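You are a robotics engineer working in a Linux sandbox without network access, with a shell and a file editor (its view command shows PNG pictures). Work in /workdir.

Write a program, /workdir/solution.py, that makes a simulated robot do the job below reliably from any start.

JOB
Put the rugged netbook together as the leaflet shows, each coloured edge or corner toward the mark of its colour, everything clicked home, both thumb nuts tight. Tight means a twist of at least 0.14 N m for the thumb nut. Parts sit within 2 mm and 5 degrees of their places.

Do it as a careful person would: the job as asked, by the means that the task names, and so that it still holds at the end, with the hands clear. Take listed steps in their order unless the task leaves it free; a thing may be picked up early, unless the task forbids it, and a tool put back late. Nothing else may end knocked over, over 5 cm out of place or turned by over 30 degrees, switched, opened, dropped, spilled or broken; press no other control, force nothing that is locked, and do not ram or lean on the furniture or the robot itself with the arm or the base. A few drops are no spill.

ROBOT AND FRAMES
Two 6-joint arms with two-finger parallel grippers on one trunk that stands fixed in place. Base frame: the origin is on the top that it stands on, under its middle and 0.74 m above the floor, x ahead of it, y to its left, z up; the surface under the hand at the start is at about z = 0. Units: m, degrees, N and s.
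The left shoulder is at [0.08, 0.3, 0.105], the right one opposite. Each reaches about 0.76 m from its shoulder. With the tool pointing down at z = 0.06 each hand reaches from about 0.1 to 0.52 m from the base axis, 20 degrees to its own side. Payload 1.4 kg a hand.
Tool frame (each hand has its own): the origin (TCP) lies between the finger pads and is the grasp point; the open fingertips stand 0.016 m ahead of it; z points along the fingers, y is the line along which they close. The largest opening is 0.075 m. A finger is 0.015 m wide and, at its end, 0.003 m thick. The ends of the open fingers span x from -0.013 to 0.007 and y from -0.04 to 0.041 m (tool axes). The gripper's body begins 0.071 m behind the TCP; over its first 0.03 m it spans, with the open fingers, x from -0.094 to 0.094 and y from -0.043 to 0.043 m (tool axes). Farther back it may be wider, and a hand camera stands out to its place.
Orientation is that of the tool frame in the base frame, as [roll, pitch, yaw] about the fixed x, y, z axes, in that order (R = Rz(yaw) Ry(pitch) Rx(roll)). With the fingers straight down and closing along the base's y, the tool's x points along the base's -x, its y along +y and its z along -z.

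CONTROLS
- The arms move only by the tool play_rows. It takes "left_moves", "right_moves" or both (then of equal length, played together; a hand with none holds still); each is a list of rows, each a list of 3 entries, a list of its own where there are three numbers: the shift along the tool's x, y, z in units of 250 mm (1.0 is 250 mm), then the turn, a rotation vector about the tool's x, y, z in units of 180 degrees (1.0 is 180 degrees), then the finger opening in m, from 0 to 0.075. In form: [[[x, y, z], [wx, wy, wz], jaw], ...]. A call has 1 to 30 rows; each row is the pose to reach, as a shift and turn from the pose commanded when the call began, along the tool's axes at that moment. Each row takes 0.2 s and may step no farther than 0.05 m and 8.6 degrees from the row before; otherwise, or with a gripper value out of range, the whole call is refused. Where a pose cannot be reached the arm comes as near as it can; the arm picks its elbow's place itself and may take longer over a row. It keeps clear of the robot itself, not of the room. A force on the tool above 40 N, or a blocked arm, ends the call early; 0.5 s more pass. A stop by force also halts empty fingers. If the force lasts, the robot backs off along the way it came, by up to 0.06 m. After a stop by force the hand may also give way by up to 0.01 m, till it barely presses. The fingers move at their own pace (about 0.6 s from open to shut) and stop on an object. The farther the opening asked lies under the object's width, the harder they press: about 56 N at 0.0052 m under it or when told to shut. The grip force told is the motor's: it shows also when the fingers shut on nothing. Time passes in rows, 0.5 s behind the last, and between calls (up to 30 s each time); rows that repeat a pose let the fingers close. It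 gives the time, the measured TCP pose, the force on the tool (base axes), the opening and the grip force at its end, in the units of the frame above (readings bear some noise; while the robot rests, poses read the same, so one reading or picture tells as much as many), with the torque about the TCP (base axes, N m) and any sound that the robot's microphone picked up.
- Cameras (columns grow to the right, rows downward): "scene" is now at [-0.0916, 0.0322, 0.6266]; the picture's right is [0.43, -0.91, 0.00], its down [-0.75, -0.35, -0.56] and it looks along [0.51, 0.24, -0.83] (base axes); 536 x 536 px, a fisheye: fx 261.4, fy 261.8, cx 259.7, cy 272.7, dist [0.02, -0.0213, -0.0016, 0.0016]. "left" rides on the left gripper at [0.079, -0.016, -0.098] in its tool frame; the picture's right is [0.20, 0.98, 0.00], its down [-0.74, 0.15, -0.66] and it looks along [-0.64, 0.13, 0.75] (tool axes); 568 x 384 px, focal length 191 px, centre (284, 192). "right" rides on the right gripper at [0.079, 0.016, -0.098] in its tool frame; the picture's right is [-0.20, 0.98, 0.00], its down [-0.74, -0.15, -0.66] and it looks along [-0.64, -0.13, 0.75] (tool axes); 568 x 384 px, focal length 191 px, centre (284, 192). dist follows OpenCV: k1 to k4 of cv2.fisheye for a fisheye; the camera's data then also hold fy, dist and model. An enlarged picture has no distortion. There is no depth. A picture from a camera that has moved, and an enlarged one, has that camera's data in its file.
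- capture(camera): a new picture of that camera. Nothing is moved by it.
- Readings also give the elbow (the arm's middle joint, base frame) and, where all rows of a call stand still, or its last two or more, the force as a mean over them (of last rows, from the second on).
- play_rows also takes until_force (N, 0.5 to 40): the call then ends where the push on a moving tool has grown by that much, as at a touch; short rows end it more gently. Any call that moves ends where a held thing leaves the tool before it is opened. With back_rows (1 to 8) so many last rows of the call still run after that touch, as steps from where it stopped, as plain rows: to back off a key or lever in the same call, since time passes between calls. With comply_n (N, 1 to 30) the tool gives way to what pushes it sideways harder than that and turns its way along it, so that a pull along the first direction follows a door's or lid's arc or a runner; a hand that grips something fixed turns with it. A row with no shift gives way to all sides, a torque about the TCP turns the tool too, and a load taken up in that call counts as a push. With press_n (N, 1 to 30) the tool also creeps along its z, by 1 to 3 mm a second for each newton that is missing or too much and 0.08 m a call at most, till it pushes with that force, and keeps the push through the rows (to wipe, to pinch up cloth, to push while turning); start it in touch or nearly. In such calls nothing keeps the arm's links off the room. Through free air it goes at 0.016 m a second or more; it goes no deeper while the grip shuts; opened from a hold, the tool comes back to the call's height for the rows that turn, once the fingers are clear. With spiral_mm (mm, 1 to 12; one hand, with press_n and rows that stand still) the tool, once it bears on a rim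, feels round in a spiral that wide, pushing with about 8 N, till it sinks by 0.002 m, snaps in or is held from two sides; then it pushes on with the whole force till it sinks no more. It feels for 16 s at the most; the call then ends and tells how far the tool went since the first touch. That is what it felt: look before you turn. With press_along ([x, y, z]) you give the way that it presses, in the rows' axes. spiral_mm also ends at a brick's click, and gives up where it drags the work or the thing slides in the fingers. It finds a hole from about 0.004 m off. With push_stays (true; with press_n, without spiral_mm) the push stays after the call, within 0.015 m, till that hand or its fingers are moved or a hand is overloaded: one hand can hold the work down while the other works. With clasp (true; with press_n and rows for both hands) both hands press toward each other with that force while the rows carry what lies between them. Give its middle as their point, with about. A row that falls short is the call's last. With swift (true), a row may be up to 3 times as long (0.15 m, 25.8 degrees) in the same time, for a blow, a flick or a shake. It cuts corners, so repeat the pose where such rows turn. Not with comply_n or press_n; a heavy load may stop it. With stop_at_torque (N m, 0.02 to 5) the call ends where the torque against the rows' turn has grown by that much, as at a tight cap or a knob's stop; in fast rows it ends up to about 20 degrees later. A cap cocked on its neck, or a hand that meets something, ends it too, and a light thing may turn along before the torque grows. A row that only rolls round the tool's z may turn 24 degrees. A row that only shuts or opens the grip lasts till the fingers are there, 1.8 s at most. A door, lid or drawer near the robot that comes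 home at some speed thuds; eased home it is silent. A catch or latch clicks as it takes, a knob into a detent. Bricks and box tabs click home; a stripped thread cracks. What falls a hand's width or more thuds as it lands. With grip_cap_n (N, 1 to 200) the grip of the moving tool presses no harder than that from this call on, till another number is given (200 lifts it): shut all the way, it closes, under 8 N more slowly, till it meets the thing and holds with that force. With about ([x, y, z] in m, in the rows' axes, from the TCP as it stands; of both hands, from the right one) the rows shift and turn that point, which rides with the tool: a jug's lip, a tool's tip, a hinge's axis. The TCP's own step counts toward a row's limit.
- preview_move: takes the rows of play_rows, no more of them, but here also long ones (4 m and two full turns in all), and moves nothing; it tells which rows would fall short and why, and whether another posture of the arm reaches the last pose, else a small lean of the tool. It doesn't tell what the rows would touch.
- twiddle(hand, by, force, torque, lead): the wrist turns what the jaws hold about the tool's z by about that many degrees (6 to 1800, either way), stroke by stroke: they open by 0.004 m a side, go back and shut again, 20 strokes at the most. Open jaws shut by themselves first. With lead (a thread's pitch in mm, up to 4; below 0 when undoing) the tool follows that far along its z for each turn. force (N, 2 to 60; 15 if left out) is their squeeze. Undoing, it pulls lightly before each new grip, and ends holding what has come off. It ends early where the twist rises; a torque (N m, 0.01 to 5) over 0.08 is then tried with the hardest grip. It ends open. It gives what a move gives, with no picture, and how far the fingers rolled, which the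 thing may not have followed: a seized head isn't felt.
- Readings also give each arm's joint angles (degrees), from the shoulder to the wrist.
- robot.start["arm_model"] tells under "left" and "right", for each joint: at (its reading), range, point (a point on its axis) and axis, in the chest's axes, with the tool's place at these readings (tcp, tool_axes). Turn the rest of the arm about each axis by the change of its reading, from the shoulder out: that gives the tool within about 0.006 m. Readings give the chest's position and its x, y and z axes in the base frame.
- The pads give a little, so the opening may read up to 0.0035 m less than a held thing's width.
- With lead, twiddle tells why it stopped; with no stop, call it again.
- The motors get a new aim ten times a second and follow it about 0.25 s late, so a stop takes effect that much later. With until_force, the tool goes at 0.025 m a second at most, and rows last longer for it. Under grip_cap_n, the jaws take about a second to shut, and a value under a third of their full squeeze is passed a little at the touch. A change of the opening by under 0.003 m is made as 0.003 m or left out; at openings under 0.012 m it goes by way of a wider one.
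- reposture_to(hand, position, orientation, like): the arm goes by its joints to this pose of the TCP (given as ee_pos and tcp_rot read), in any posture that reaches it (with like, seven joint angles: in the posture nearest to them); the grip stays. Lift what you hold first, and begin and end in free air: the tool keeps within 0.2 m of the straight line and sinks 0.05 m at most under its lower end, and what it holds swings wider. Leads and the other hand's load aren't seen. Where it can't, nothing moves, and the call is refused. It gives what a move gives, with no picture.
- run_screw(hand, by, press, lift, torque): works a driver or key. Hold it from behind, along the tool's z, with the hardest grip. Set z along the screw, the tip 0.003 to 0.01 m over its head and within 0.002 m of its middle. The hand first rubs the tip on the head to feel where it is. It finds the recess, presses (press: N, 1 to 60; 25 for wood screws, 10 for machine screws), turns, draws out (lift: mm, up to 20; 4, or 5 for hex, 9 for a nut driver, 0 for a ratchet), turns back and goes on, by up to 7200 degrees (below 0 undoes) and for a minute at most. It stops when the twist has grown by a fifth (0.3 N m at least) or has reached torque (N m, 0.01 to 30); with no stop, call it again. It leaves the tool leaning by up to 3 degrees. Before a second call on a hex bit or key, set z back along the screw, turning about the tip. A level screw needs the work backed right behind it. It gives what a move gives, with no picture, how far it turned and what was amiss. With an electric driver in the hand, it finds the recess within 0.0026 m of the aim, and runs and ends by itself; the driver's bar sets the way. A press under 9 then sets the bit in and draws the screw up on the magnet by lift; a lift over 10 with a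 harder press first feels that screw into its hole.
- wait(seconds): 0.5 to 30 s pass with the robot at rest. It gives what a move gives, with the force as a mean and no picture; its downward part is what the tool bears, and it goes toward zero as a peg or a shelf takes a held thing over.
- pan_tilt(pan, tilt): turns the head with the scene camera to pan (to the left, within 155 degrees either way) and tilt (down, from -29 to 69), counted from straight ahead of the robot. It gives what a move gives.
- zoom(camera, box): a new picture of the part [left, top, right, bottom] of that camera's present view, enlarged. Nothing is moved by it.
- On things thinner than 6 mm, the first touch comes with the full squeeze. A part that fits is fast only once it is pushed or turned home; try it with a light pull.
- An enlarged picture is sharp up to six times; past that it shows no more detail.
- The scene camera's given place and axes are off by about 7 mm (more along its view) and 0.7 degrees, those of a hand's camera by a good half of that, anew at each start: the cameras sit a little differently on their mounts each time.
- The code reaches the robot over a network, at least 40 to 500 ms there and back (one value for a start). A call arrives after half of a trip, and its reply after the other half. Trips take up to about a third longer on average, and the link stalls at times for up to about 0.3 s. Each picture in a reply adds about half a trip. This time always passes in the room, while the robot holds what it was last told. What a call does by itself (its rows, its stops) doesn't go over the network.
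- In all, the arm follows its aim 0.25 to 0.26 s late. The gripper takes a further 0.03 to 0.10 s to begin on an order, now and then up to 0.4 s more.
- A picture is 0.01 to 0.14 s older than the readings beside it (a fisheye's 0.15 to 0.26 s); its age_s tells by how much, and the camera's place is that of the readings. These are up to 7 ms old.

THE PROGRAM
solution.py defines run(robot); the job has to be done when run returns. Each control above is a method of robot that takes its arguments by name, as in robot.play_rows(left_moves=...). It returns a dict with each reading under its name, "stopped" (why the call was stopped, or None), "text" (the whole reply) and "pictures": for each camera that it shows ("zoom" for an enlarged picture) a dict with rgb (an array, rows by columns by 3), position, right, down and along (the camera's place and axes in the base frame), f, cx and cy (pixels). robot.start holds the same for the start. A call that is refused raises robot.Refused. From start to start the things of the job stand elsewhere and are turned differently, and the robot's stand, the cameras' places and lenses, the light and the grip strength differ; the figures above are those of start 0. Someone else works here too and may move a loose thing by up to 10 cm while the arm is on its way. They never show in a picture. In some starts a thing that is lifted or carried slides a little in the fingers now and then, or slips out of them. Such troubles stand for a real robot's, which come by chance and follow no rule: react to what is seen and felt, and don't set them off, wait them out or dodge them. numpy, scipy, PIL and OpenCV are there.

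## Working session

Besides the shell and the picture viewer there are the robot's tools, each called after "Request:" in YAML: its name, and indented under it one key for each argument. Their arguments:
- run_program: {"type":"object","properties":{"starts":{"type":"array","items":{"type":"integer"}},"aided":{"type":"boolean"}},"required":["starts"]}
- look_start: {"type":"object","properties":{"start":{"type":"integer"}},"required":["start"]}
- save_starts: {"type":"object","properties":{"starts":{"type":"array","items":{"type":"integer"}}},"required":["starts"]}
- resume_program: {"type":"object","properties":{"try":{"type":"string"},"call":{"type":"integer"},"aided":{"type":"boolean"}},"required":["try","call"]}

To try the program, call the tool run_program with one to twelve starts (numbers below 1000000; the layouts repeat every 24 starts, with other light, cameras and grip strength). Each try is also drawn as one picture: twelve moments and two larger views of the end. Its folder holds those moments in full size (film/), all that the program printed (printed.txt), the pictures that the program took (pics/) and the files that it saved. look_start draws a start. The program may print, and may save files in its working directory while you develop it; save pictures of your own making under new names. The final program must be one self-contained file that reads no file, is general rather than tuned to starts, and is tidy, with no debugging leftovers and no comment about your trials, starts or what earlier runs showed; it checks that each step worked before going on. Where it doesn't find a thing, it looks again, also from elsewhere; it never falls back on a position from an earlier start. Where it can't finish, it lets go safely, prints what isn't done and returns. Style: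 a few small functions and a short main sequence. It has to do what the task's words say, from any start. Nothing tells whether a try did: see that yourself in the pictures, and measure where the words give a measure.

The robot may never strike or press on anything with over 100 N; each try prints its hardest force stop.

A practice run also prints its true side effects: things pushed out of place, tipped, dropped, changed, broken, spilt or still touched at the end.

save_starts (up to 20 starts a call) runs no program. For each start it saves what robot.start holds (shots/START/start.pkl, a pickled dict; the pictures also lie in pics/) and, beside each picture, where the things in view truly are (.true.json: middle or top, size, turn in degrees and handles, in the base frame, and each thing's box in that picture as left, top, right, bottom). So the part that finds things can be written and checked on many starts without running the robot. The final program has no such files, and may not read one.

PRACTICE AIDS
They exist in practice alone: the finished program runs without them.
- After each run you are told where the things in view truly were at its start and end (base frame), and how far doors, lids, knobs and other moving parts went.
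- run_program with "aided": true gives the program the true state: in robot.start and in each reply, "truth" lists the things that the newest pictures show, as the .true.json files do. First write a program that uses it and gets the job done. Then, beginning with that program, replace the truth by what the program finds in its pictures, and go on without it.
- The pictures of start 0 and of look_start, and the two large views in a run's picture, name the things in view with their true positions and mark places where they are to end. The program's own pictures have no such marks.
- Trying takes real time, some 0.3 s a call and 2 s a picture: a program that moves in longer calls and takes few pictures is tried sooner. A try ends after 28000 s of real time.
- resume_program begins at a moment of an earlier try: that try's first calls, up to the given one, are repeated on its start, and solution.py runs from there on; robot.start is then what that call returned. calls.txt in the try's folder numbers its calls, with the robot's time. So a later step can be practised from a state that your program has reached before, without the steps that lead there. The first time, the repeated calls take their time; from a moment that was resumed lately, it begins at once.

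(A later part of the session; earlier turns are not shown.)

```bash
cd /workdir/dev && cat main.py && cat arm.py
```

```text
from work import *


# ---------------------------------------------------------------- planning the next move

def free_spots(job, part):
    """Places on the blue mat with room for the part, the most comfortable first."""
    things, found = [*job.furniture, (HULL, job.netbook), *job.things(part)[1:], (PINK_MAT, job.mat)], []
    outline, turns = part.shape.edges[::12, :3] * [1, 1, 0] + 2 * MM * UP, KINDS[part.kind].turns
    for x, y, yaw in product(np.arange(0.12, 0.5, 0.03), np.arange(-0.45, 0.6, 0.03), range(0, 360 // turns, 45)):
        spot, reaches = flat(x, y, 0, yaw), np.hypot(x - 0.06, y - np.array([0.3, -0.3]))
        if ball_gap(np.c_[apply(spot, outline), np.zeros(len(outline))], things) > 0.025:
            found.append((np.abs(reaches - 0.3).min() + 0.5 * np.abs(reaches - 0.3).max(), spot))
    return [spot for _, spot in sorted(found, key=lambda pair: pair[0])]


def easiest(moves):
    return min(filter(None, moves), key=lambda move: move.strain, default=None)


def relay(job, part, starts, ends, spots, hops):
    """The easiest move to a spot on the bench from which the part can go on to one of the ends in so many hops."""
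    def holds_at(spot, partners=None):
        return holds(job.arms, part.kind, spot, job.things(part), 8 * MM, partners=partners)

    if hops > 1:
        last = islice((spot for spot in spots if paired(ends, holds_at(spot, ends))), 0, 30, 10)
        return easiest(relay(job, part, starts, {hold.key: hold for hold in holds_at(spot)}, spots, hops - 1) for spot in last)
    moves = (first._replace(strain=max(first.strain, second.strain) + 4) for spot in spots
             if (first := paired(starts, holds_at(spot, starts))) and (second := paired(ends, holds_at(spot, ends))))
    return easiest(islice(moves, 10))


def rated(job, found):
    """The holds by arm and grasp, with more strain for those that are like one that has gone wrong at the same place."""
    def distrust(hold, other):
        apart, same_grip = between(hold.hand, other.hand), abs(hold.grasp[:3, 1] @ other.grasp[:3, 1]) > 0.7
        near = hold.arm is other.arm and np.linalg.norm(apart[:3]) < 0.06
        return near * (1.5 + 2 * same_grip + 3 * (np.linalg.norm(apart[3:]) < 0.4))

    return {hold.key: hold._replace(strain=hold.strain + sum(distrust(hold, other) for other in job.tried)) for hold in found}


def best_move(job, seat, part, leeway):
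    """The easiest move for this part, straight to the seat or by way of the bench; or None."""
    things, (spare, lift) = job.things(part), (3 * MM, 2.3 * MM) if job.in_netbook(part) else (8 * MM, 0)
    starts = rated(job, holds(job.arms, seat.kind, part.place, things, spare / 2 if leeway else spare, lift, leeway))
    ends = rated(job, holds(job.arms, seat.kind, job.netbook @ seat.place, things, 3 * MM, (KINDS[seat.kind].proud + 2.3) * MM))
    move = paired(starts, sorted((ends[key] for key in ends if key in starts), key=lambda end: end.strain + starts[end.key].strain))
    log('direct', seat.kind, len(starts), len(ends), move and move.strain)
    if (not move or move.strain > 12) and paired(starts, starts.values()):
        spots = free_spots(job, part)
        move = easiest([move, relay(job, part, starts, ends, spots, 1)]) or relay(job, part, starts, ends, spots, 2)
    return move


def choose(job, seat):
    """The part to take for the seat and its move, which may end at a spot on the bench."""
    parts = [part for part in job.loose if part.kind == seat.kind]
    parts = [part for part in parts if job.in_netbook(part)] or parts
    for leeway in (0, 8 * MM, 22 * MM):
        if options := [(part, move) for part in parts if (move := best_move(job, seat, part, leeway))]:
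            return min(options, key=lambda option: option[1].strain)
    job.lose(parts[0])
    raise Mishap(f"no way is found to bring the {seat.kind} to its seat")


def bring(job, seat):
    """Moves a part one step toward the seat: into it, or to a spot on the bench."""
    part, (_, start, end) = choose(job, seat)
    log('=====', seat.kind, start.arm.side, start.width * 1e3, 'strain', start.strain, end.strain, 'lean', np.degrees(np.arccos(min(1, end.hand[2, 2]))))
    job.tried.append(start)
    part.seated = np.linalg.norm(between(job.netbook @ seat.place, part.place)[:2]) < 4 * MM  # unless it can be taken
    if pick(job, part, start):
        part.place, part.seated = end.hand @ inv(end.grasp), False
        if job.in_netbook(part):
            job.tried[-1] = end
            return set_in(job, seat, end)
        lay_down(job, end.arm, part.place @ end.arm.grasp)
    job.tried.pop()


def look_near(job, kind, target, radius):
    """Looks down on a spot with the nearer hand's camera, and takes note of a part that lies there."""
    for arm in sorted(job.arms, key=lambda arm: np.linalg.norm(arm.base[:3, 3] - target)):
        arm.jaw, arm.drift = WIDE, np.eye(4)
        if job.lacking(kind) > 0 and (angles := outlook(arm, target)) is not None:
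            job.use(arm).travel(angles)
            with suppress(Mishap):
                register(job, arm, arm.look(), 6)
            view = arm.look([target], radius + np.abs(SHAPES[kind].corners).max())
            rating, part = rummage(job, view, kind, target, radius)
            log('RUMMAGED', kind, rating, part.place[:3, 3] * 1e3, yaw_of(part.place), np.degrees(np.arccos(part.place[2, 2])))
            log('TRUE', kind, part.place)
            show('rummage', view, [(part.shape, inv(view.place) @ part.place)])
            if rating > 1.03:
                job.loose.append(part)


def look_for(job, kind):
    """Looks for a lacking part: where it was last seen, over the bench and in the netbook."""
    if job.last_seen is not None:
        look_near(job, kind, job.last_seen, 0.07)
    if job.lacking(kind) > 0:
        job.use(None)
        find_parts(job, [head_look(job, *tile) for tile in TILES])
    for x in (-0.08, 0.08) if job.last_seen is not None else ():
        look_near(job, kind, apply(job.netbook, [x, 0.02, 0]), 0.1)
    sweep(job)
    if not any(part.kind == kind for part in job.loose):
        raise Mishap(f'no {kind} is seen')


def fill(job, seat):
    """Puts a part into the seat and makes it fast."""
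    for _ in range(8):
        for part in [part for part in job.loose if part.seated]:
            (tighten if seat.kind == 'nut' else secure)(job, seat, part)
            return job.finish(seat, part)
        if job.lacking(seat.kind) > 0:
            look_for(job, seat.kind)
        bring(job, seat)
    raise Mishap(f"the {seat.kind} gets no nearer to its seat")


def put_back(job, arm):
    """Lays the held part on its pedestal if it came from one, else on a free spot within easy reach."""
    part, hold = arm.held, arm.hold
    perched = 8 * MM < (hold.hand @ inv(hold.grasp))[2, 3] < 0.02 and KINDS[part.kind].perch > 8
    arm.drift = np.eye(4)
    ends = [end for spot in ([] if perched else free_spots(job, part)[:200])
            for end in holds([arm], part.kind, spot, job.things(part), 8 * MM, partners={hold.key: hold})]
    end = min(ends, key=lambda end: round(end.strain), default=None)
    lay_down(job, arm, end.hand @ inv(end.grasp) @ arm.grasp if end else hold.hand)


def let_go(job):
    """Puts back what a hand still holds, frees the fingers and parks the arms."""
    for arm in job.arms:
        if part := arm.held:
            part.place = arm.hand() @ inv(arm.grasp)
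            arm.rise(0.02, rests=5)
        if part and arm.width > 4 * MM:
            put_back(job, arm)
        elif part:
            arm.held = None
            job.lose(part)
        elif arm.hand()[2, 3] < CRUISE:
            arm.grip(arm.width + 0.008, grip_cap_n=200)
            arm.rise(0.03)
    job.use(None)


def recover(job):
    """Clears the hands after a mishap, and looks whether the netbook has been moved."""
    let_go(job)
    before = job.netbook
    with suppress(Mishap):
        find_netbook(job, 0.12)
    log('netbook', between(before, job.netbook) * U)
    if np.abs(between(before, job.netbook) * [1, 1, 1, 0, 0, 0.15]).max() < 5 * MM:
        job.netbook = before


def persist(job, tries, step, *arguments):
    """Runs a step, clearing up and beginning anew each time that it goes wrong; returns whether it worked."""
    for attempt in range(tries):
        try:
            if attempt:
                recover(job)
            step(job, *arguments)
            return True
        except Exception as trouble:
            print(trouble)
            log('MISHAP', trouble if isinstance(trouble, Mishap) else __import__('traceback').format_exc())
    return False


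def prepare(job):
    """Calibrates the cameras and the arms, and finds the netbook, the furniture and the parts."""
    for arm in job.arms:
        find_fingers(arm)
    job.use(None)
    job.netbook = flat(0.29, 0.12, BOARD_HEIGHT, -90)
    find_netbook(job, 0.16)
    view, seen = head_sighting(job, 0.03, range(-4, 5, 2))
    views = [head_look(job, *tile) for tile in TILES]
    find_furniture(job, views)
    calibrate(job)
    job.head = inv(view.told) @ job.netbook @ inv(seen)
    log('head', between(np.eye(4), job.head) * U)
    for tile in views:
        tile.place = tile.told @ job.head
    find_furniture(job, views)
    find_parts(job, views)
    log('views', views)
    sweep(job)
    log('PREPARED', [(kind, job.lacking(kind)) for kind in SHAPES if job.lacking(kind)])


def run(robot):
    job = Job(robot)
    if persist(job, 3, prepare):
        while job.todo and persist(job, 10, fill, job.todo[0]):
            pass
    persist(job, 3, let_go)
    log('END', len(job.todo))
    print('Not fitted: ' + ', '.join(seat.kind for seat in job.todo) if job.todo else 'The netbook is put together.')
from shapes import *
from devlog import log, show, U


# ---------------------------------------------------------------- the arms
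# An arm's six angles: heading, upper arm, forearm and wrist pitch, wrist lean, roll. The hand's frame lies between
# the ends of the fingertips, with z up along the fingers, y along their closing line and the camera toward -x.

AXES = np.array([[0, 0, 1], [0, 1, 0], [0, 1, 0], [0, 1, 0], [1, 0, 0], [0, 0, 1]], float)
HAND_IN_TOOL = pose((1 * MM, 0, 16 * MM), np.diag([-1.0, 1, -1]))
STIFFNESS = np.array([80, 80, 80, 10, 10, 10])
PLAY = np.radians([0.32, 1.05, 0.9, 0.72, 0.86, 0.72])
WIDE, CRUISE, SHOULDER_TORQUE, WRIST_TORQUE = 0.075, 0.065, 11.2, 3.2
PARKED = np.radians([0, -40, 85, -135, 0, 0])
STRETCH, FOLD = np.radians([18, 130])

# Balls round the gripper, the camera, its stalk and its line of sight: x, y, z in the hand's frame and radius.
GRIPPER = MM * np.array([[44, 0, 115, 62], [20, 30, 85, 30], [20, -30, 85, 30], [74, 32, 102, 27], [74, -32, 102, 27],
                         [45, 0, 170, 45], [-82, 16, 117, 22], [-82, -16, 117, 22], [-45, 0, 160, 25], [-26, 0, 38, 3],
                         [-52, 0, 76, 3]])


class Mishap(Exception):
    """A step didn't work."""


def ball_gap(balls, obstacles):
    """The least gap between the balls and the obstacles, which are (shape, pose) pairs."""
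    return min((shape.gaps(apply(inv(place), balls[:, :3])) - balls[:, 3]).min() for shape, place in obstacles)


class Chain:
    """The geometry of one arm."""

    def __init__(self, start, side):
        model, used = start['arm_model'][side], [0, 1, 3, 4, 5, 6]
        points, axes = np.array(model['point'])[used] + start['chest position'], np.array(model['axis'])[used]
        hand = pose(np.add(model['tcp'], start['chest position']), np.array(model['tool_axes']).T) @ HAND_IN_TOOL
        wrist = points[5] + axes[5] * (axes[5] @ (points[4] - points[5]))
        lengths = np.linalg.norm(np.diff([*points[1:4], wrist], axis=0), axis=1)
        self.links = np.array([[*points[0, :2], points[1, 2]], [np.linalg.norm((points[1] - points[0])[:2]), 0, 0],
                               UP * lengths[0], UP * lengths[1], -UP * lengths[2], 0 * UP, -apply(inv(hand), wrist)])
        self.rest = self.angles(hand)
        signs = np.sign((self.jacobian(self.rest)[3:].T * axes).sum(1))
        ranges = np.array(model['range'])[used] - np.array(model['at'])[used, None]
        self.limits = np.sort(self.rest[:, None] + signs[:, None] * np.radians(ranges)).T

    def frames(self, angles):
        steps = [pose(link, turn(axis * angle)) for link, axis, angle in zip(self.links, AXES, angles)]
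        return np.array(list(accumulate([*steps, pose(self.links[6])], np.matmul)))

    def hand(self, angles):
        return self.frames(angles)[-1]

    def jacobian(self, angles):
        frames = self.frames(angles)
        axes = (frames[:6, :3, :3] @ AXES[:, :, None])[:, :, 0]
        return np.c_[np.cross(axes, frames[6, :3, 3] - frames[:6, :3, 3]), axes].T

    def angles(self, hand):
        """The angles for one hand pose or an array of them; NaN where the arm is too short."""
        x, y, z = np.moveaxis(hand[..., :3, 3] - hand[..., :3, :3] @ self.links[6] - self.links[0], -1, 0)
        heading = np.arctan2(y, x)
        cos, sin = np.cos(heading)[..., None], np.sin(heading)[..., None]
        ahead, aside = cos * hand[..., 0, :3] + sin * hand[..., 1, :3], cos * hand[..., 1, :3] - sin * hand[..., 0, :3]
        pitch = np.arctan2(ahead[..., 2], hand[..., 2, 2])
        upper, fore, drop = self.links[2:5, 2]
        out, high = np.hypot(x, y) - self.links[1, 0] - drop * np.sin(pitch), z - drop * np.cos(pitch)
        bend = (out ** 2 + high ** 2 - upper ** 2 - fore ** 2) / (2 * upper * fore)
        elbow = np.arccos(np.where(np.abs(bend) < 1, bend, np.nan))
        shoulder = np.arctan2(out, high) - np.arctan2(fore * np.sin(elbow), upper + fore * np.cos(elbow))
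        return np.stack([heading, shoulder, elbow, pitch - shoulder - elbow, -np.arcsin(np.clip(aside[..., 2], -1, 1)),
                         np.arctan2(aside[..., 0], aside[..., 1])], -1)

    def room(self, angles):
        """How many degrees the angles keep from their limits, from a straight elbow and from a folded one."""
        elbow = angles[..., 2:3]
        spare = np.concatenate([angles - self.limits[0], self.limits[1] - angles, elbow - STRETCH, FOLD - elbow], -1)
        return np.degrees(np.nan_to_num(spare.min(-1), nan=-1))


class Arm:
    """One arm with its camera. Poses are the hand's true ones; angles are those that the motors read."""

    def __init__(self, robot, side, furniture):
        self.robot, self.side, self.chain, self.furniture = robot, side, Chain(robot.start, side), furniture
        self.offsets, self.gains, self.drift = np.zeros(6), np.ones(6), np.eye(4)
        self.play, self.sag = PLAY.copy(), np.zeros(6)
        self.jaw, self.clicked, self.clarity = WIDE, False, 0
        self.held = self.hold = self.grasp = None
        self.base = flat(*self.chain.links[0, :2])
        self.inward = -np.sign(self.base[1, 3])
        self.ready = self.solve(self.base @ flat(0, 0, 0.1, 10 * self.inward) @ flat(0.28))
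        self.read(robot.start)
        self.command = self.angles
        self.mount = self.told_mount = inv(self.hand()) @ View(robot.start['pictures'][side]).told

    def listen(self, reply):
        heard = str(reply.get('heard'))
        self.clicked = 'snap' in heard or self.clicked and 'pop' not in heard

    def read(self, reply):
        self.reply, self.width = reply, reply[self.side + '_width']
        log('reply', reply)
        self.listen(reply)
        rotation = Rotation.from_euler('xyz', reply[self.side + '_tcp_rot'], degrees=True).as_matrix()
        self.angles = self.chain.angles(pose(reply[self.side + '_ee_pos'], rotation) @ HAND_IN_TOOL)

    def bent(self, angles):
        return self.chain.rest + self.offsets + self.gains * (angles - self.chain.rest)

    def hand(self, angles=None):
        return self.drift @ self.chain.hand(self.bent(self.angles if angles is None else angles))

    def solve(self, hand):
        return self.chain.rest + (self.chain.angles(inv(self.drift) @ hand) - self.chain.rest - self.offsets) / self.gains

    def balls(self, angles, loaded=True):
        """Balls that enclose the forearm, the wrist and the gripper, and points on the fingers' ends and the load."""
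        *_, elbow, wrist, lean, _, hand = self.drift @ self.chain.frames(self.bent(angles))
        links = np.r_[np.linspace(elbow[:3, 3], wrist[:3, 3], 5), [lean[:3, 3]]]
        points = [[0, self.jaw / 2, 0], [0, -self.jaw / 2, 0]]
        if self.held and loaded:
            points = np.r_[points, apply(inv(self.grasp), self.held.shape.edges[::10, :3])]
        return np.r_[np.c_[links, np.full(6, 0.05)], np.c_[apply(hand, GRIPPER[:, :3]), GRIPPER[:, 3]],
                     np.c_[apply(hand, points), np.zeros(len(points))]]

    def space(self, balls):
        """The least gap between these balls and the furniture or the robot itself."""
        return ball_gap(balls, [*self.furniture, (MAST_ROOM, np.eye(4)), (BASE_ROOM, flat(*self.base[:2, 3] * [1, -1]))])

    def send(self, commands, rests=2, **options):
        """Plays the commanded angles as rows."""
        steps = [self.command]
        for command in commands:
            command = np.clip(command, *(self.chain.limits + [[0.01], [-0.01]]))
            gap = between(self.chain.hand(steps[-1]), self.chain.hand(command))
            count = int(max(np.linalg.norm(gap[:3]) / 0.042, np.linalg.norm(gap[3:]) / 0.13)) + 1
            steps += list(np.linspace(steps[-1], command, count + 1)[1:])
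        steps = steps[1:] + steps[-1:] * rests
        for first in range(0, len(steps), 30):
            origin = self.chain.hand(self.command) @ inv(HAND_IN_TOOL)
            moves = [between(origin, self.chain.hand(step) @ inv(HAND_IN_TOOL)) for step in steps[first:first + 30]]
            rows = [[(move[:3] / 0.25).tolist(), (move[3:] / np.pi).tolist(), float(self.jaw)] for move in moves]
            self.read(self.robot.play_rows(**{self.side + '_moves': rows}, **options))
            self.command = steps[first:first + 30][-1]
            trouble = self.reply['stopped'] or next((key for key in self.reply if 'out of reach' in key), None)
            if trouble:
                self.restart(self.reach(flat(z=0.01) @ self.hand()))
                raise Mishap(f'the {self.side} arm was stopped: {trouble}')

    def restart(self, angles):
        """Goes to these angles by an absolute command, since a stop of either arm leaves the last one unknown."""
        tool = self.chain.hand(angles) @ inv(HAND_IN_TOOL)
        turned = Rotation.from_matrix(tool[:3, :3]).as_euler('xyz', degrees=True)
        self.read(self.robot.reposture_to(hand=self.side, position=tool[:3, 3].tolist(), orientation=turned.tolist()))
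        self.command = angles

    def friction(self, angles):
        """How far each joint trails its command; at the shoulder that grows with the arm's outreach."""
        return self.play * [1, np.clip(-self.chain.jacobian(angles)[2, 1] / 0.33, 0.5, 1.5), 1, 1, 1, 1]

    def bear(self, angles, push=0):
        """Allows for the weight of the held part at this posture, and for a push that the hand is to give."""
        self.sag = (UP * (self.held.weight if self.held else 0) + push) @ self.chain.jacobian(angles)[:3] / STIFFNESS

    def follow(self, path, rests=3, ease=False):
        """Leads the joints through these angles, each commanded ahead by its friction; returns the ways they last went.

        With ease, the last row takes that lead off again.
        """
        at, commands, way = self.angles, [], np.zeros(6)
        for angles in path:
            moving, lead = np.abs(angles - at) > np.radians(0.1), self.friction(angles)
            turned = np.where(moving, np.sign(angles - at), way)
            if (turned != way).any() and len(path) > 1:
                commands.append(at + self.sag + turned * lead * 0.8)
            at, way = np.where(moving, angles, at), turned
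            commands.append(at + self.sag + way * lead)
        before = self.angles  #D
        self.send(commands + commands[-1:] * (rests - ease) + [at + self.sag] * ease, 0)
        log('move', self.side, int(ease), *[np.degrees(v).round(2).tolist() for v in (at, at - before, at - self.angles, way / 57.3, self.play, self.sag)])
        return way

    def adjust(self, path):
        """Makes a short move in free air, and learns from how far the joints miss its end."""
        moved = np.abs(path[-1] - self.angles) > 0.004
        way = self.follow(path, ease=True)
        miss = np.clip(path[-1] - self.angles, -0.02, 0.02) * moved
        small = np.clip(miss, -0.005, 0.005)
        self.play = np.clip(self.play + 0.15 * way * small + 0.02 * (PLAY - self.play), 0.6 * PLAY, 1.4 * PLAY)
        self.sag = np.clip(self.sag + 0.6 * miss - 0.45 * small, -0.025, 0.025)

    def reach(self, hand):
        """The angles for this pose or, where a joint can't follow, for its place with the least lean in or out."""
        across = np.cross(unit((hand[:3, 3] - self.base[:3, 3]) * [1, 1, 0]), UP)
        leans = sorted(range(-20, 70), key=abs)
        angles = self.solve(np.array([pose(hand[:3, 3], turn(across * np.radians(lean)) @ hand[:3, :3]) for lean in leans]))
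        room = self.chain.room(angles * [1, 1, 1, 1, 1, 0])
        return angles[np.argmax(room > min(2, room.max() - 0.1))]

    def polar(self, angles):
        """The hand's bearing from the arm's base, its distance and height, its turn from that bearing and its lean."""
        hand = inv(self.base) @ self.hand(angles)
        x, y, z = hand[:3, 3]
        yaw, pitch, roll = Rotation.from_matrix(hand[:3, :3]).as_euler('ZYX')
        twist = angles[5] + (yaw - np.arctan2(y, x) - angles[5] + np.pi) % (2 * np.pi) - np.pi
        return np.array([np.arctan2(y, x), np.hypot(x, y), z, twist, pitch, roll])

    def passing(self, polar):
        """The angles for a pose on the way, raised so far that the hand and its load clear all that lies about."""
        bearing, distance, height, twist, pitch, roll = polar
        hand = self.base @ flat(yaw=np.degrees(bearing)) @ pose(
            (distance, 0, height), Rotation.from_euler('ZYX', [twist, pitch, roll]).as_matrix())
        for _ in range(2):
            balls = self.balls(self.reach(hand))
            hand[2, 3] += max(CRUISE - (balls[:, 2] - 0.7 * balls[:, 3]).min(), 0)
        return self.reach(hand)

    def route(self, first, last):
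        """A way between two postures that rises, swings over and comes down; and its gap to the furniture."""
        ends, best = [self.polar(first), self.polar(last)], (-np.inf, None)
        for outmost, farthest, extra in ((0.05, 0.42, 0), (0.05, 0.33, 0), (-1.5, 0.33, 0), (0.05, 0.36, 0.05), (0.05, 0.27, 0.03)):
            stops = ends[:]
            if best[1] or np.abs((ends[1] - ends[0]) * [1, 3, 0, 0.5, 0.5, 0.5]).max() > 0.2:
                inner = np.sort(self.inward * np.array([outmost, 1.15]))
                stops[1:1] = [np.r_[np.clip(bearing, *inner), np.clip(distance, 0.27, farthest), CRUISE + extra, rest]
                              for bearing, distance, _, *rest in ends]
            way = [self.passing(polar) for a, b in zip(stops, stops[1:]) for polar in np.linspace(
                a, b, int(np.abs((b - a) * [1.4, 4, 0, 1, 1, 1]).max() / 0.12) + 2)[1:]]
            way = [self.passing(ends[0]), *way]
            gap = self.space(np.concatenate([self.balls(angles) for angles in way]))
            if gap > best[0] + 2 * MM:
                best = gap, [*self.straight(first, way[0]), *way[1:], *self.straight(way[-1], last)]
            if gap > 0.01:
                break
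        return best

    def straight(self, first, last, step=0.018):
        """Angles along the straight line between two postures."""
        here, way = self.hand(first), between(self.hand(first), self.hand(last))
        count = int(np.linalg.norm(way[:3]) / step) + 1
        return [self.reach(nudge(here, way * k / count)) for k in range(1, count)] + [last]

    def travel(self, angles):
        if self.hand()[2, 3] > 0.25:
            self.restart(self.ready)
        _, way = self.route(self.angles, angles)
        log('route', _ * 1e3, len(way))
        self.bear(angles)
        self.follow(way, ease=True)

    def park(self):
        """Folds the arm upward, out of the other arm's way and the scene camera's sight."""
        if self.hand()[2, 3] < 0.25:
            self.travel(self.ready)
            self.follow([PARKED], rests=0)

    def line(self, hand):
        """Angles for a slow move along a straight line to this pose."""
        return self.straight(self.angles, self.reach(hand), 0.006)

    def rise(self, height, rests=1):
        self.bear(self.angles)
        self.follow(self.line(flat(z=height) @ self.hand()), rests)

    def swung(self, angles, height):
        """The angles with the shoulder alone turned so far that the hand is at this height."""
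        angles = angles.copy()
        for _ in range(3):
            angles[1] += (height - self.hand(angles)[2, 3]) / self.chain.jacobian(angles)[2, 1]
        return angles

    def lower(self, height):
        """Brings the hand to this height by the shoulder alone, which leaves the other joints held by their friction."""
        count = int(abs(height - self.hand()[2, 3]) / 0.005) + 1
        self.follow(np.linspace(self.angles, self.swung(self.angles, height), count + 1)[1:])

    def trim(self, height):
        """Corrects the hand's height by elbow and wrist, as the shoulder moves in jumps when the arm is far out."""
        goal = np.r_[self.hand()[:2, 3], height]
        for tolerance in np.linspace(0.8, 1.6, 5) * MM:
            miss = goal - self.hand()[:3, 3]
            if abs(miss[2]) < tolerance:
                return
            elbow, wrist = np.linalg.lstsq(self.chain.jacobian(self.angles)[:3, 2:4], np.maximum(miss, -3 * MM), rcond=None)[0]
            aim = self.angles + [0, 0, elbow + np.sign(elbow) * 0.0015, wrist, 0, 0]
            self.follow([aim], ease=True)
            self.sag[2] = np.clip(self.sag[2] + np.clip(0.6 * (aim[2] - self.angles[2]), -0.007, 0.007), -0.02, 0.02)
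            log('trim', miss * 1e3, (height - self.hand()[2, 3]) * 1e3)

    def strength(self, angles):
        """How hard the hand can press down in this posture before the shoulder or the wrist gives too far."""
        levers = self.chain.jacobian(angles)[2]
        return min(SHOULDER_TORQUE / abs(levers[1]), WRIST_TORQUE / np.linalg.norm(levers[3:5]))

    def press(self, *forces):
        """Loads the joints so that the resting hand presses straight down, with each force in turn till a click."""
        last = 0
        for force in np.unique(np.minimum(forces, self.strength(self.angles))):
            resting = self.angles + self.sag + self.friction(self.angles) * [0, 1, 0, 0, 0, 0]
            load = -self.chain.jacobian(self.angles)[2] / STIFFNESS
            self.send([resting + load * step for step in np.linspace(last, force, int((force - last) / 5) + 2)[1:]])
            log('pressed', force, self.reply.get(self.side + '_mean force'), self.clicked, self.hand()[:3, 3] * 1e3)
            last = force
            if self.clicked:
                break
        self.send(np.linspace(self.command, self.angles + self.sag, int(last / 12) + 2)[1:], rests=1)

    def grip(self, opening, **options):
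        """Moves the fingers, with the strain taken off the joints."""
        self.jaw = min(opening, WIDE)
        self.send([self.angles + self.sag], **options)

    def look(self, points=None, margin=0.0):
        """A picture by the hand's camera, enlarged till it just holds the points with a margin round them."""
        lens = self.robot.start['pictures'][self.side]
        centre = half = middle = np.array([lens['cx'], lens['cy']])
        if points is not None:
            seen = apply(inv(self.hand() @ self.mount), points)
            corners = np.concatenate([(seen[:, :2] + k * margin) / np.maximum(seen[:, 2:], 0.02) for k in (1, -1)])
            corners = np.clip(centre + lens['f'] * corners, 0, 2 * centre)
            half = centre * np.clip((np.ptp(corners, axis=0) / (2 * centre)).max(), 0.2, 1)
            middle = np.clip((corners.min(0) + corners.max(0)) / 2, half, 2 * centre - half)
        if half[0] < 0.95 * centre[0]:
            reply = self.robot.zoom(camera=self.side, box=[*(middle - half).tolist(), *(middle + half).tolist()])
        else:
            reply = self.robot.capture(camera=self.side)
        self.listen(reply)
        log('truth', reply)
        view = View(*reply['pictures'].values())
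        self.angles = self.chain.angles(view.told @ inv(self.told_mount))
        view.place, view.blind = self.hand() @ self.mount, [(fingers(self.width), inv(self.mount))]
        return view
```

```bash
cd /workdir/dev && cat survey.py
```

```text
from scipy.optimize import least_squares
from plan import *


# ---------------------------------------------------------------- the state of the job

class Part:
    def __init__(self, kind, place):
        self.kind, self.shape, self.weight = kind, SHAPES[kind], KINDS[kind].weight
        self.place, self.seated = place, False


class Job:
    """The arms, the furniture, the netbook with what is in it so far, and the parts that are still loose."""

    def __init__(self, robot):
        self.robot, self.furniture, self.head = robot, [(STANDS, np.eye(4))], np.eye(4)
        self.arms = [Arm(robot, side, self.furniture) for side in ('left', 'right')]
        self.netbook, self.built, self.mat, self.at_work = None, NETBOOK, None, None
        self.loose, self.todo, self.tried, self.last_seen = [], SEATS[:], [], None

    def things(self, but=None):
        """All that lies on the bench, as (shape, pose) pairs."""
        return [(self.built, self.netbook), *[(p.shape, p.place) for p in self.loose if p is not but]]

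    def screens(self, but=None):
        """All that hides the mats, except the parts of one kind."""
        return [*self.furniture, (HULL, self.netbook), *[(p.shape, p.place) for p in self.loose if p.kind != but]]

    def clicked(self):
        return any(arm.clicked for arm in self.arms)

    def in_netbook(self, part):
        return HULL.gaps(apply(inv(self.netbook), part.place[None, :3, 3]) * [1, 1, 0])[0] < 0

    def on_mat(self, place):
        return PINK_MAT.gaps(apply(inv(self.mat), place[None, :3, 3] * [1, 1, 0]))[0] < MM

    def lacking(self, kind):
        return sum(seat.kind == kind for seat in self.todo) - sum(part.kind == kind for part in self.loose)

    def use(self, arm):
        """Clears the way for this arm; for None, both arms are parked."""
        for other in self.arms:
            if other is not arm:
                other.park()
        self.at_work = arm
        return arm

    def lose(self, part):
        self.loose.remove(part)
        self.last_seen = part.place[:3, 3] * [1, 1, 0] + 0.02 * UP

    def finish(self, seat, part):
        blocks = [(apply(seat.place, lower), apply(seat.place, upper), *rest) for lower, upper, *rest in part.shape.blocks]
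        self.built = Shape(self.built.blocks + blocks, 2 * MM)
        self.loose.remove(part)
        log('DONE', seat.kind, len(self.todo) - 1)
        self.todo, self.tried, self.last_seen = [other for other in self.todo if other is not seat], [], None


def seen_from(view, things):
    return [*view.blind, *[(shape, inv(view.place) @ place) for shape, place in things]]


# ---------------------------------------------------------------- calibration

def find_fingers(arm):
    """Finds where the camera sits relative to the fingertips, unless an earlier picture has shown that clearly."""
    if arm.clarity < 0.93:
        view, guess = arm.look([arm.hand()[:3, 3] + 0.012 * UP], 0.04), inv(arm.told_mount)
        for shift in product((-8 * MM, -3 * MM, 3 * MM, 8 * MM), repeat=3):
            tips, share, _ = fit(view, fingers(arm.width), guess, spread(5, 0.4), [], (6, 4, 3, 2, 1, 0.6), guess @ pose(shift))
            if share > arm.clarity:
                arm.mount, arm.clarity = inv(tips), share
        log('FINGERS', arm.clarity, arm.mount[:3, 3] * 1e3)


def viewpoints(arm, netbook, count):
    """Varied postures from which the camera overlooks the netbook."""
    found = []
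    for x, y, yaw, lean in product(np.arange(0.18, 0.39, 0.04), np.arange(-0.24, 0.25, 0.04), range(-180, 180, 30), (0, -15)):
        hand = flat(x, netbook[1, 3] + y, 0.08, yaw) @ pose(rotation=turn([0, np.radians(lean), 0]))
        seen, angles = apply(inv(hand @ arm.mount), netbook[:3, 3]), arm.solve(hand)
        if (arm.chain.room(angles) > 3 and seen[2] > 0.85 * np.linalg.norm(seen) and arm.inward * hand[1, 3] < 0.1
                and arm.space(arm.balls(angles)) > 0.02):
            found.append((seen[2], angles))
    nearest = min(distance for distance, _ in found)
    found = np.array([angles for distance, angles in found if distance < nearest + 0.1])
    chosen = [found[np.abs(found - arm.ready).max(1).argmin()]]
    while len(chosen) < count:
        gaps = np.linalg.norm((found[:, None] - chosen) * [1, 1.5, 1.5, 2, 2, 0.6], axis=2).min(1)
        chosen.append(found[gaps.argmax()])
    return sorted(chosen, key=lambda angles: angles[5])


def sight_netbook(job, view, radius, yaws):
    """Finds the netbook in a view whose place is known only roughly: its pose there, share and covariance."""
    for drop in (0, 0.012, -0.012):
        _, guess = search(view, job.built, inv(view.place) @ job.netbook @ flat(z=drop), radius, yaws, view.blind)
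        found = fit(view, job.built, guess, spread(10, 3), view.blind, (10, 8, 6, 4, 2, 1, 1))
        if found[1] > 0.75:
            break
    log('sight', found[1])
    return found


def calibrate(job):
    """Looks at the netbook from several postures, and fits the joints' errors and the netbook's place to that."""
    sightings, rough = [], job.netbook
    for arm in job.arms:
        for angles in viewpoints(job.use(arm), rough, 4):
            arm.travel(angles)
            find_fingers(arm)
            found = sight_netbook(job, arm.look(), 0.05, range(-9, 10, 3))
            sightings += [(arm, arm.angles, *found)] * bool(found[1] > 0.65)
        if sum(sighting[0] is arm for sighting in sightings) < 2:
            raise Mishap(f"the {arm.side} camera doesn't see the netbook")

    def adopt(values):
        for arm, errors in zip(job.arms, values[3:].reshape(2, 2, 6)):
            arm.offsets, arm.gains = errors[0] * np.radians(1.5), 1 + errors[1] * 0.012
        job.netbook = rough @ flat(*values[:2] * 0.012, 0, values[2])

    def misses(values):
        adopt(values)
        return np.concatenate([values, *[
            np.linalg.solve(np.linalg.cholesky(covariance + np.diag(spread(0.4, 0.12) ** 2)),
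                            between(seen, inv(arm.hand(angles) @ arm.mount) @ job.netbook))
            for arm, angles, seen, _, covariance in sightings]])

    adopt(least_squares(misses, np.zeros(27), loss='soft_l1', f_scale=2, max_nfev=25).x)
    log('N', job.netbook[:3, 3] * 1e3, yaw_of(job.netbook), between(rough, job.netbook) * U)


# ---------------------------------------------------------------- surveying the bench

TILES = [(-53, 48), (-16, 42), (23, 43), (59, 48), (27, 69), (-25, 69)]


def head_look(job, pan, tilt, half=90):
    """An enlarged picture of the middle of the scene camera's view."""
    job.robot.pan_tilt(pan=float(pan), tilt=float(tilt))
    job.robot.wait(seconds=0.5)
    x, y = (job.robot.start['pictures']['scene'][key] for key in ('cx', 'cy'))
    view = View(*job.robot.zoom(camera='scene', box=[x - half, y - half, x + half, y + half])['pictures'].values())
    view.place, view.blind = view.told @ job.head, []
    return view


def head_sighting(job, radius, yaws):
    """Aims the scene camera at the netbook; returns the view and the netbook's pose in it."""
    x, y, z = job.netbook[:3, 3] - [-0.08, 0, 0.63]
    view = head_look(job, np.degrees(np.arctan2(y, x)), np.degrees(np.arctan2(-z, np.hypot(x, y))), 60 + 300 * radius)
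    seen, share, _ = sight_netbook(job, view, radius, yaws)
    if share < 0.5:
        raise Mishap("the netbook isn't seen")
    return view, seen


def find_netbook(job, radius):
    view, seen = head_sighting(job, radius, range(-32, 33, 4))
    found = view.place @ seen
    job.netbook = flat(*found[:2, 3], BOARD_HEIGHT, yaw_of(found))


def patches(grid, mask, rows, columns):
    """The grid's points in each sizeable patch that is left when the mask is opened by such a rectangle."""
    opened = cv2.morphologyEx(mask.astype(np.uint8), cv2.MORPH_OPEN, np.ones((rows, columns)), borderValue=0)
    labels = cv2.connectedComponents(opened)[1]
    found = [grid[labels == k] for k, size in enumerate(np.bincount(labels.ravel())) if k and size > 600]
    if not found:
        raise Mishap("the bench isn't made out")
    return found


def find_furniture(job, views):
    """Finds the bench's edges with what stands beyond them, the leaflet and the pink mat."""
    grid = plane_grid(flat(0.42, 0.05), (0.46, 0.82), 4 * MM, 0)
    rgb, nearness = np.zeros(grid.shape, np.float32), np.zeros(grid.shape[:2])
    for view in views:
        points = apply(inv(view.place), grid)
        central = unit(points)[..., 2] * view.holds(view.pixels(points))
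        better = central > nearness
        rgb[better], nearness[better] = view.colours(view.pixels(points))[better], central[better]
    found = cv2.medianBlur(balanced(rgb, nearness > 0), 5)
    blue, pink = near_hue(found, BLUE, 0.17) & (nearness > 0), near_hue(found, PINK, 0.14)
    bench = np.concatenate(patches(grid, blue, 5, 5))
    (_, right, _), (far, left, _) = np.percentile(bench, [0.05, 99.95], axis=0) / MM
    rest = ~blue & (grid[..., 0] < far * MM) & (grid[..., 1] > right * MM) & (grid[..., 1] < left * MM)
    sheet = max(patches(grid, rest, 81, 21), key=lambda points: points[:, 0].max())
    edge = sheet[sheet[:, 0] < sheet[:, 0].min() + 0.03]
    (x, y), _, yaw = cv2.minAreaRect(max(patches(grid, pink, 3, 3), key=len)[:, :2].astype(np.float32))
    job.mat = flat(x, y, 0, (yaw + 45) % 90 - 45)
    room = Shape([slab(*sides, -2, top, UNKNOWN, False) for *sides, top in [
        (-200, 1000, -1000, right - 20, 900), (far + 15, 1000, -1000, 1000, 900), (-200, 1000, left + 60, 1000, 300),
        (-200, 1000, -1000, right, 3), (far, 1000, -1000, 1000, 3), (-200, 1000, left, 1000, 3), (-400, -60, -1000, 1000, 3)]])
    job.furniture[1:] = [(room, np.eye(4)), (LEAFLET, flat(sheet[:, 0].min(), edge[:, 1].mean()))]
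    log('furniture', far, left, right, job.furniture[2][1][:2, 3] * 1e3, job.mat[:2, 3] * 1e3, yaw_of(job.mat))


def blots(view, hidden):
    """The middle, length and breadth of each patch on the bench that differs from the mats."""
    grid = plane_grid(inv(view.place) @ flat(0.36, 0.07), (0.42, 0.72), 2 * MM, 6 * MM)
    found, *_ = rectify(view, grid, seen_from(view, hidden))
    mask = cv2.morphologyEx((np.linalg.norm(found, axis=2) > 0.22).astype(np.uint8), cv2.MORPH_CLOSE, np.ones((2, 2)))
    for outline in cv2.findContours(mask, cv2.RETR_EXTERNAL, cv2.CHAIN_APPROX_SIMPLE)[0]:
        (column, row), sides, _ = cv2.minAreaRect(outline)
        middle = flat(0.36, 0.07) @ flat(*(np.array([column, row]) - np.array(grid.shape[1::-1]) // 2) * 2 * MM)
        sharp = np.linalg.norm((middle - view.place)[:3, 3]) / view.f < 1.8 * MM
        if cv2.contourArea(outline) > 15 and min(sides) > 3 and sharp:
            yield middle, np.sort(sides) * 2 * MM


def identify(job, view, kind, middle, radius, hidden):
    """Fits a part of this kind near the middle of a blot; returns it with a rating, which is 0 where it doesn't fit."""
    shape, others, (turns, _, perch, *_) = SHAPES[kind], seen_from(view, hidden), KINDS[kind]
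    on_mat = job.on_mat(middle)
    guess = inv(view.place) @ middle @ flat(z=perch * MM if on_mat else 0)
    radius += np.linalg.norm(shape.corners.min(0)[:2] + shape.corners.max(0)[:2]) / 2
    _, guess = search(view, shape, guess, radius, range(0, 360 // turns if turns < 3 else 1, 10), others)
    place, share, _ = fit(view, shape, guess, spread((5, 5, 0.1), (0.1, 0.1, 5)), others, (6, 4, 3, 2))
    alike, _ = search(view, shape, place, 2 * MM, [0], others)
    log('cand', kind, float(alike), share, (view.place @ place)[:2, 3] * 1e3, yaw_of(view.place @ place))
    rating = alike + share / 2 - 0.2 * (perch == 0 if on_mat else perch > 5)
    return rating * (alike > 0.6 and share > 0.45), Part(kind, view.place @ place)


def find_parts(job, views):
    """Adds the lacking parts that the views show on the bench: first those that lie free, then those that don't."""
    for free in (True, False):
        hidden, found = job.screens(), []
        wanted = {kind: np.sort(np.ptp(SHAPES[kind].corners, axis=0)[:2]) for kind in SHAPES if job.lacking(kind) > 0}
        for view in views if wanted else []:
            for middle, sides in blots(view, hidden):
                nearness = [unit(apply(inv(other.place), middle[:3, 3]))[2] for other in (view, *views)]
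                for kind, size in wanted.items():
                    fitting = (sides > 0.7 * size).all() and (sides < 1.1 * size + 0.018).all()
                    if fitting and nearness[0] > max(nearness) - 0.02 if free else (sides > 0.4 * size).all():
                        found.append(identify(job, view, kind, middle, abs(sides[1] - size[1]) / 2 + 0.012, hidden))
        for rating, part in sorted(found, key=lambda pair: -pair[0]):
            taken = any(ball_gap(np.r_[part.place[:3, 3], 0.02 if other.kind == part.kind else 0.008][None],
                                 [(other.shape, other.place)]) < 0 for other in job.loose)
            if rating > 1.08 and job.lacking(part.kind) > 0 and not taken:
                job.loose.append(part)
                log('found', part.kind, rating, part.place[:3, 3] * 1e3, yaw_of(part.place))


def outlook(arm, target):
    """The posture that gives the hand's camera the best sight of a point on the bench, or None."""
    hands = [arm.base @ flat(yaw=bearing) @ flat(distance, 0, 0.11, twist) @ pose(rotation=turn([0, np.radians(lean), 0]))
             for bearing, distance, twist, lean in product(range(-84, 85, 12), (0.22, 0.29, 0.36), range(-90, 91, 30),
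                                                           (0, -15, -30))]
    seen = np.array([apply(inv(hand @ arm.mount), target) for hand in hands])
    for k in np.argsort(np.linalg.norm(unit(seen) - [0, -0.3, 0.95], axis=1) + 2 * np.abs(seen[:, 2] - 0.25))[:300]:
        angles, eye = arm.solve(hands[k]), (hands[k] @ arm.mount)[:3, 3]
        sight = np.c_[np.linspace(eye, target + 0.01 * UP, 30), np.zeros(30)]
        if arm.chain.room(angles) > 3 and arm.space(np.r_[arm.balls(angles), sight]) > 5 * MM:
            if arm.route(arm.ready, angles)[0] > 5 * MM:
                return angles


def sweep(job):
    """Goes over the bench with the hands' cameras while parts are lacking, beginning where the head sees least."""
    targets = [(0.14, 0.56), *apply(job.furniture[2][1], [[0.1, 0.28, 0], [0.1, -0.28, 0]])[:, :2], (0.14, -0.4),
               (0.4, 0.56), (0.22, 0.36), (0.46, 0.25), (0.46, 0), (0.5, -0.3), (0.28, -0.18), (0.14, 0.05)]
    for x, y in targets:
        if any(job.lacking(kind) > 0 for kind in SHAPES):
            arm, target = job.arms[int(y < 0)], np.array([x, y, 0])
            arm.jaw, arm.drift = WIDE, np.eye(4)
            if (angles := outlook(arm, target)) is not None:
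                job.use(arm).travel(angles)
                view = arm.look([target], 0.18)
                find_parts(job, [view])
                log('sweep', x, y, [kind for kind in SHAPES if job.lacking(kind)])
                show('sweep', view, seen_from(view, job.things()[1:]))
```

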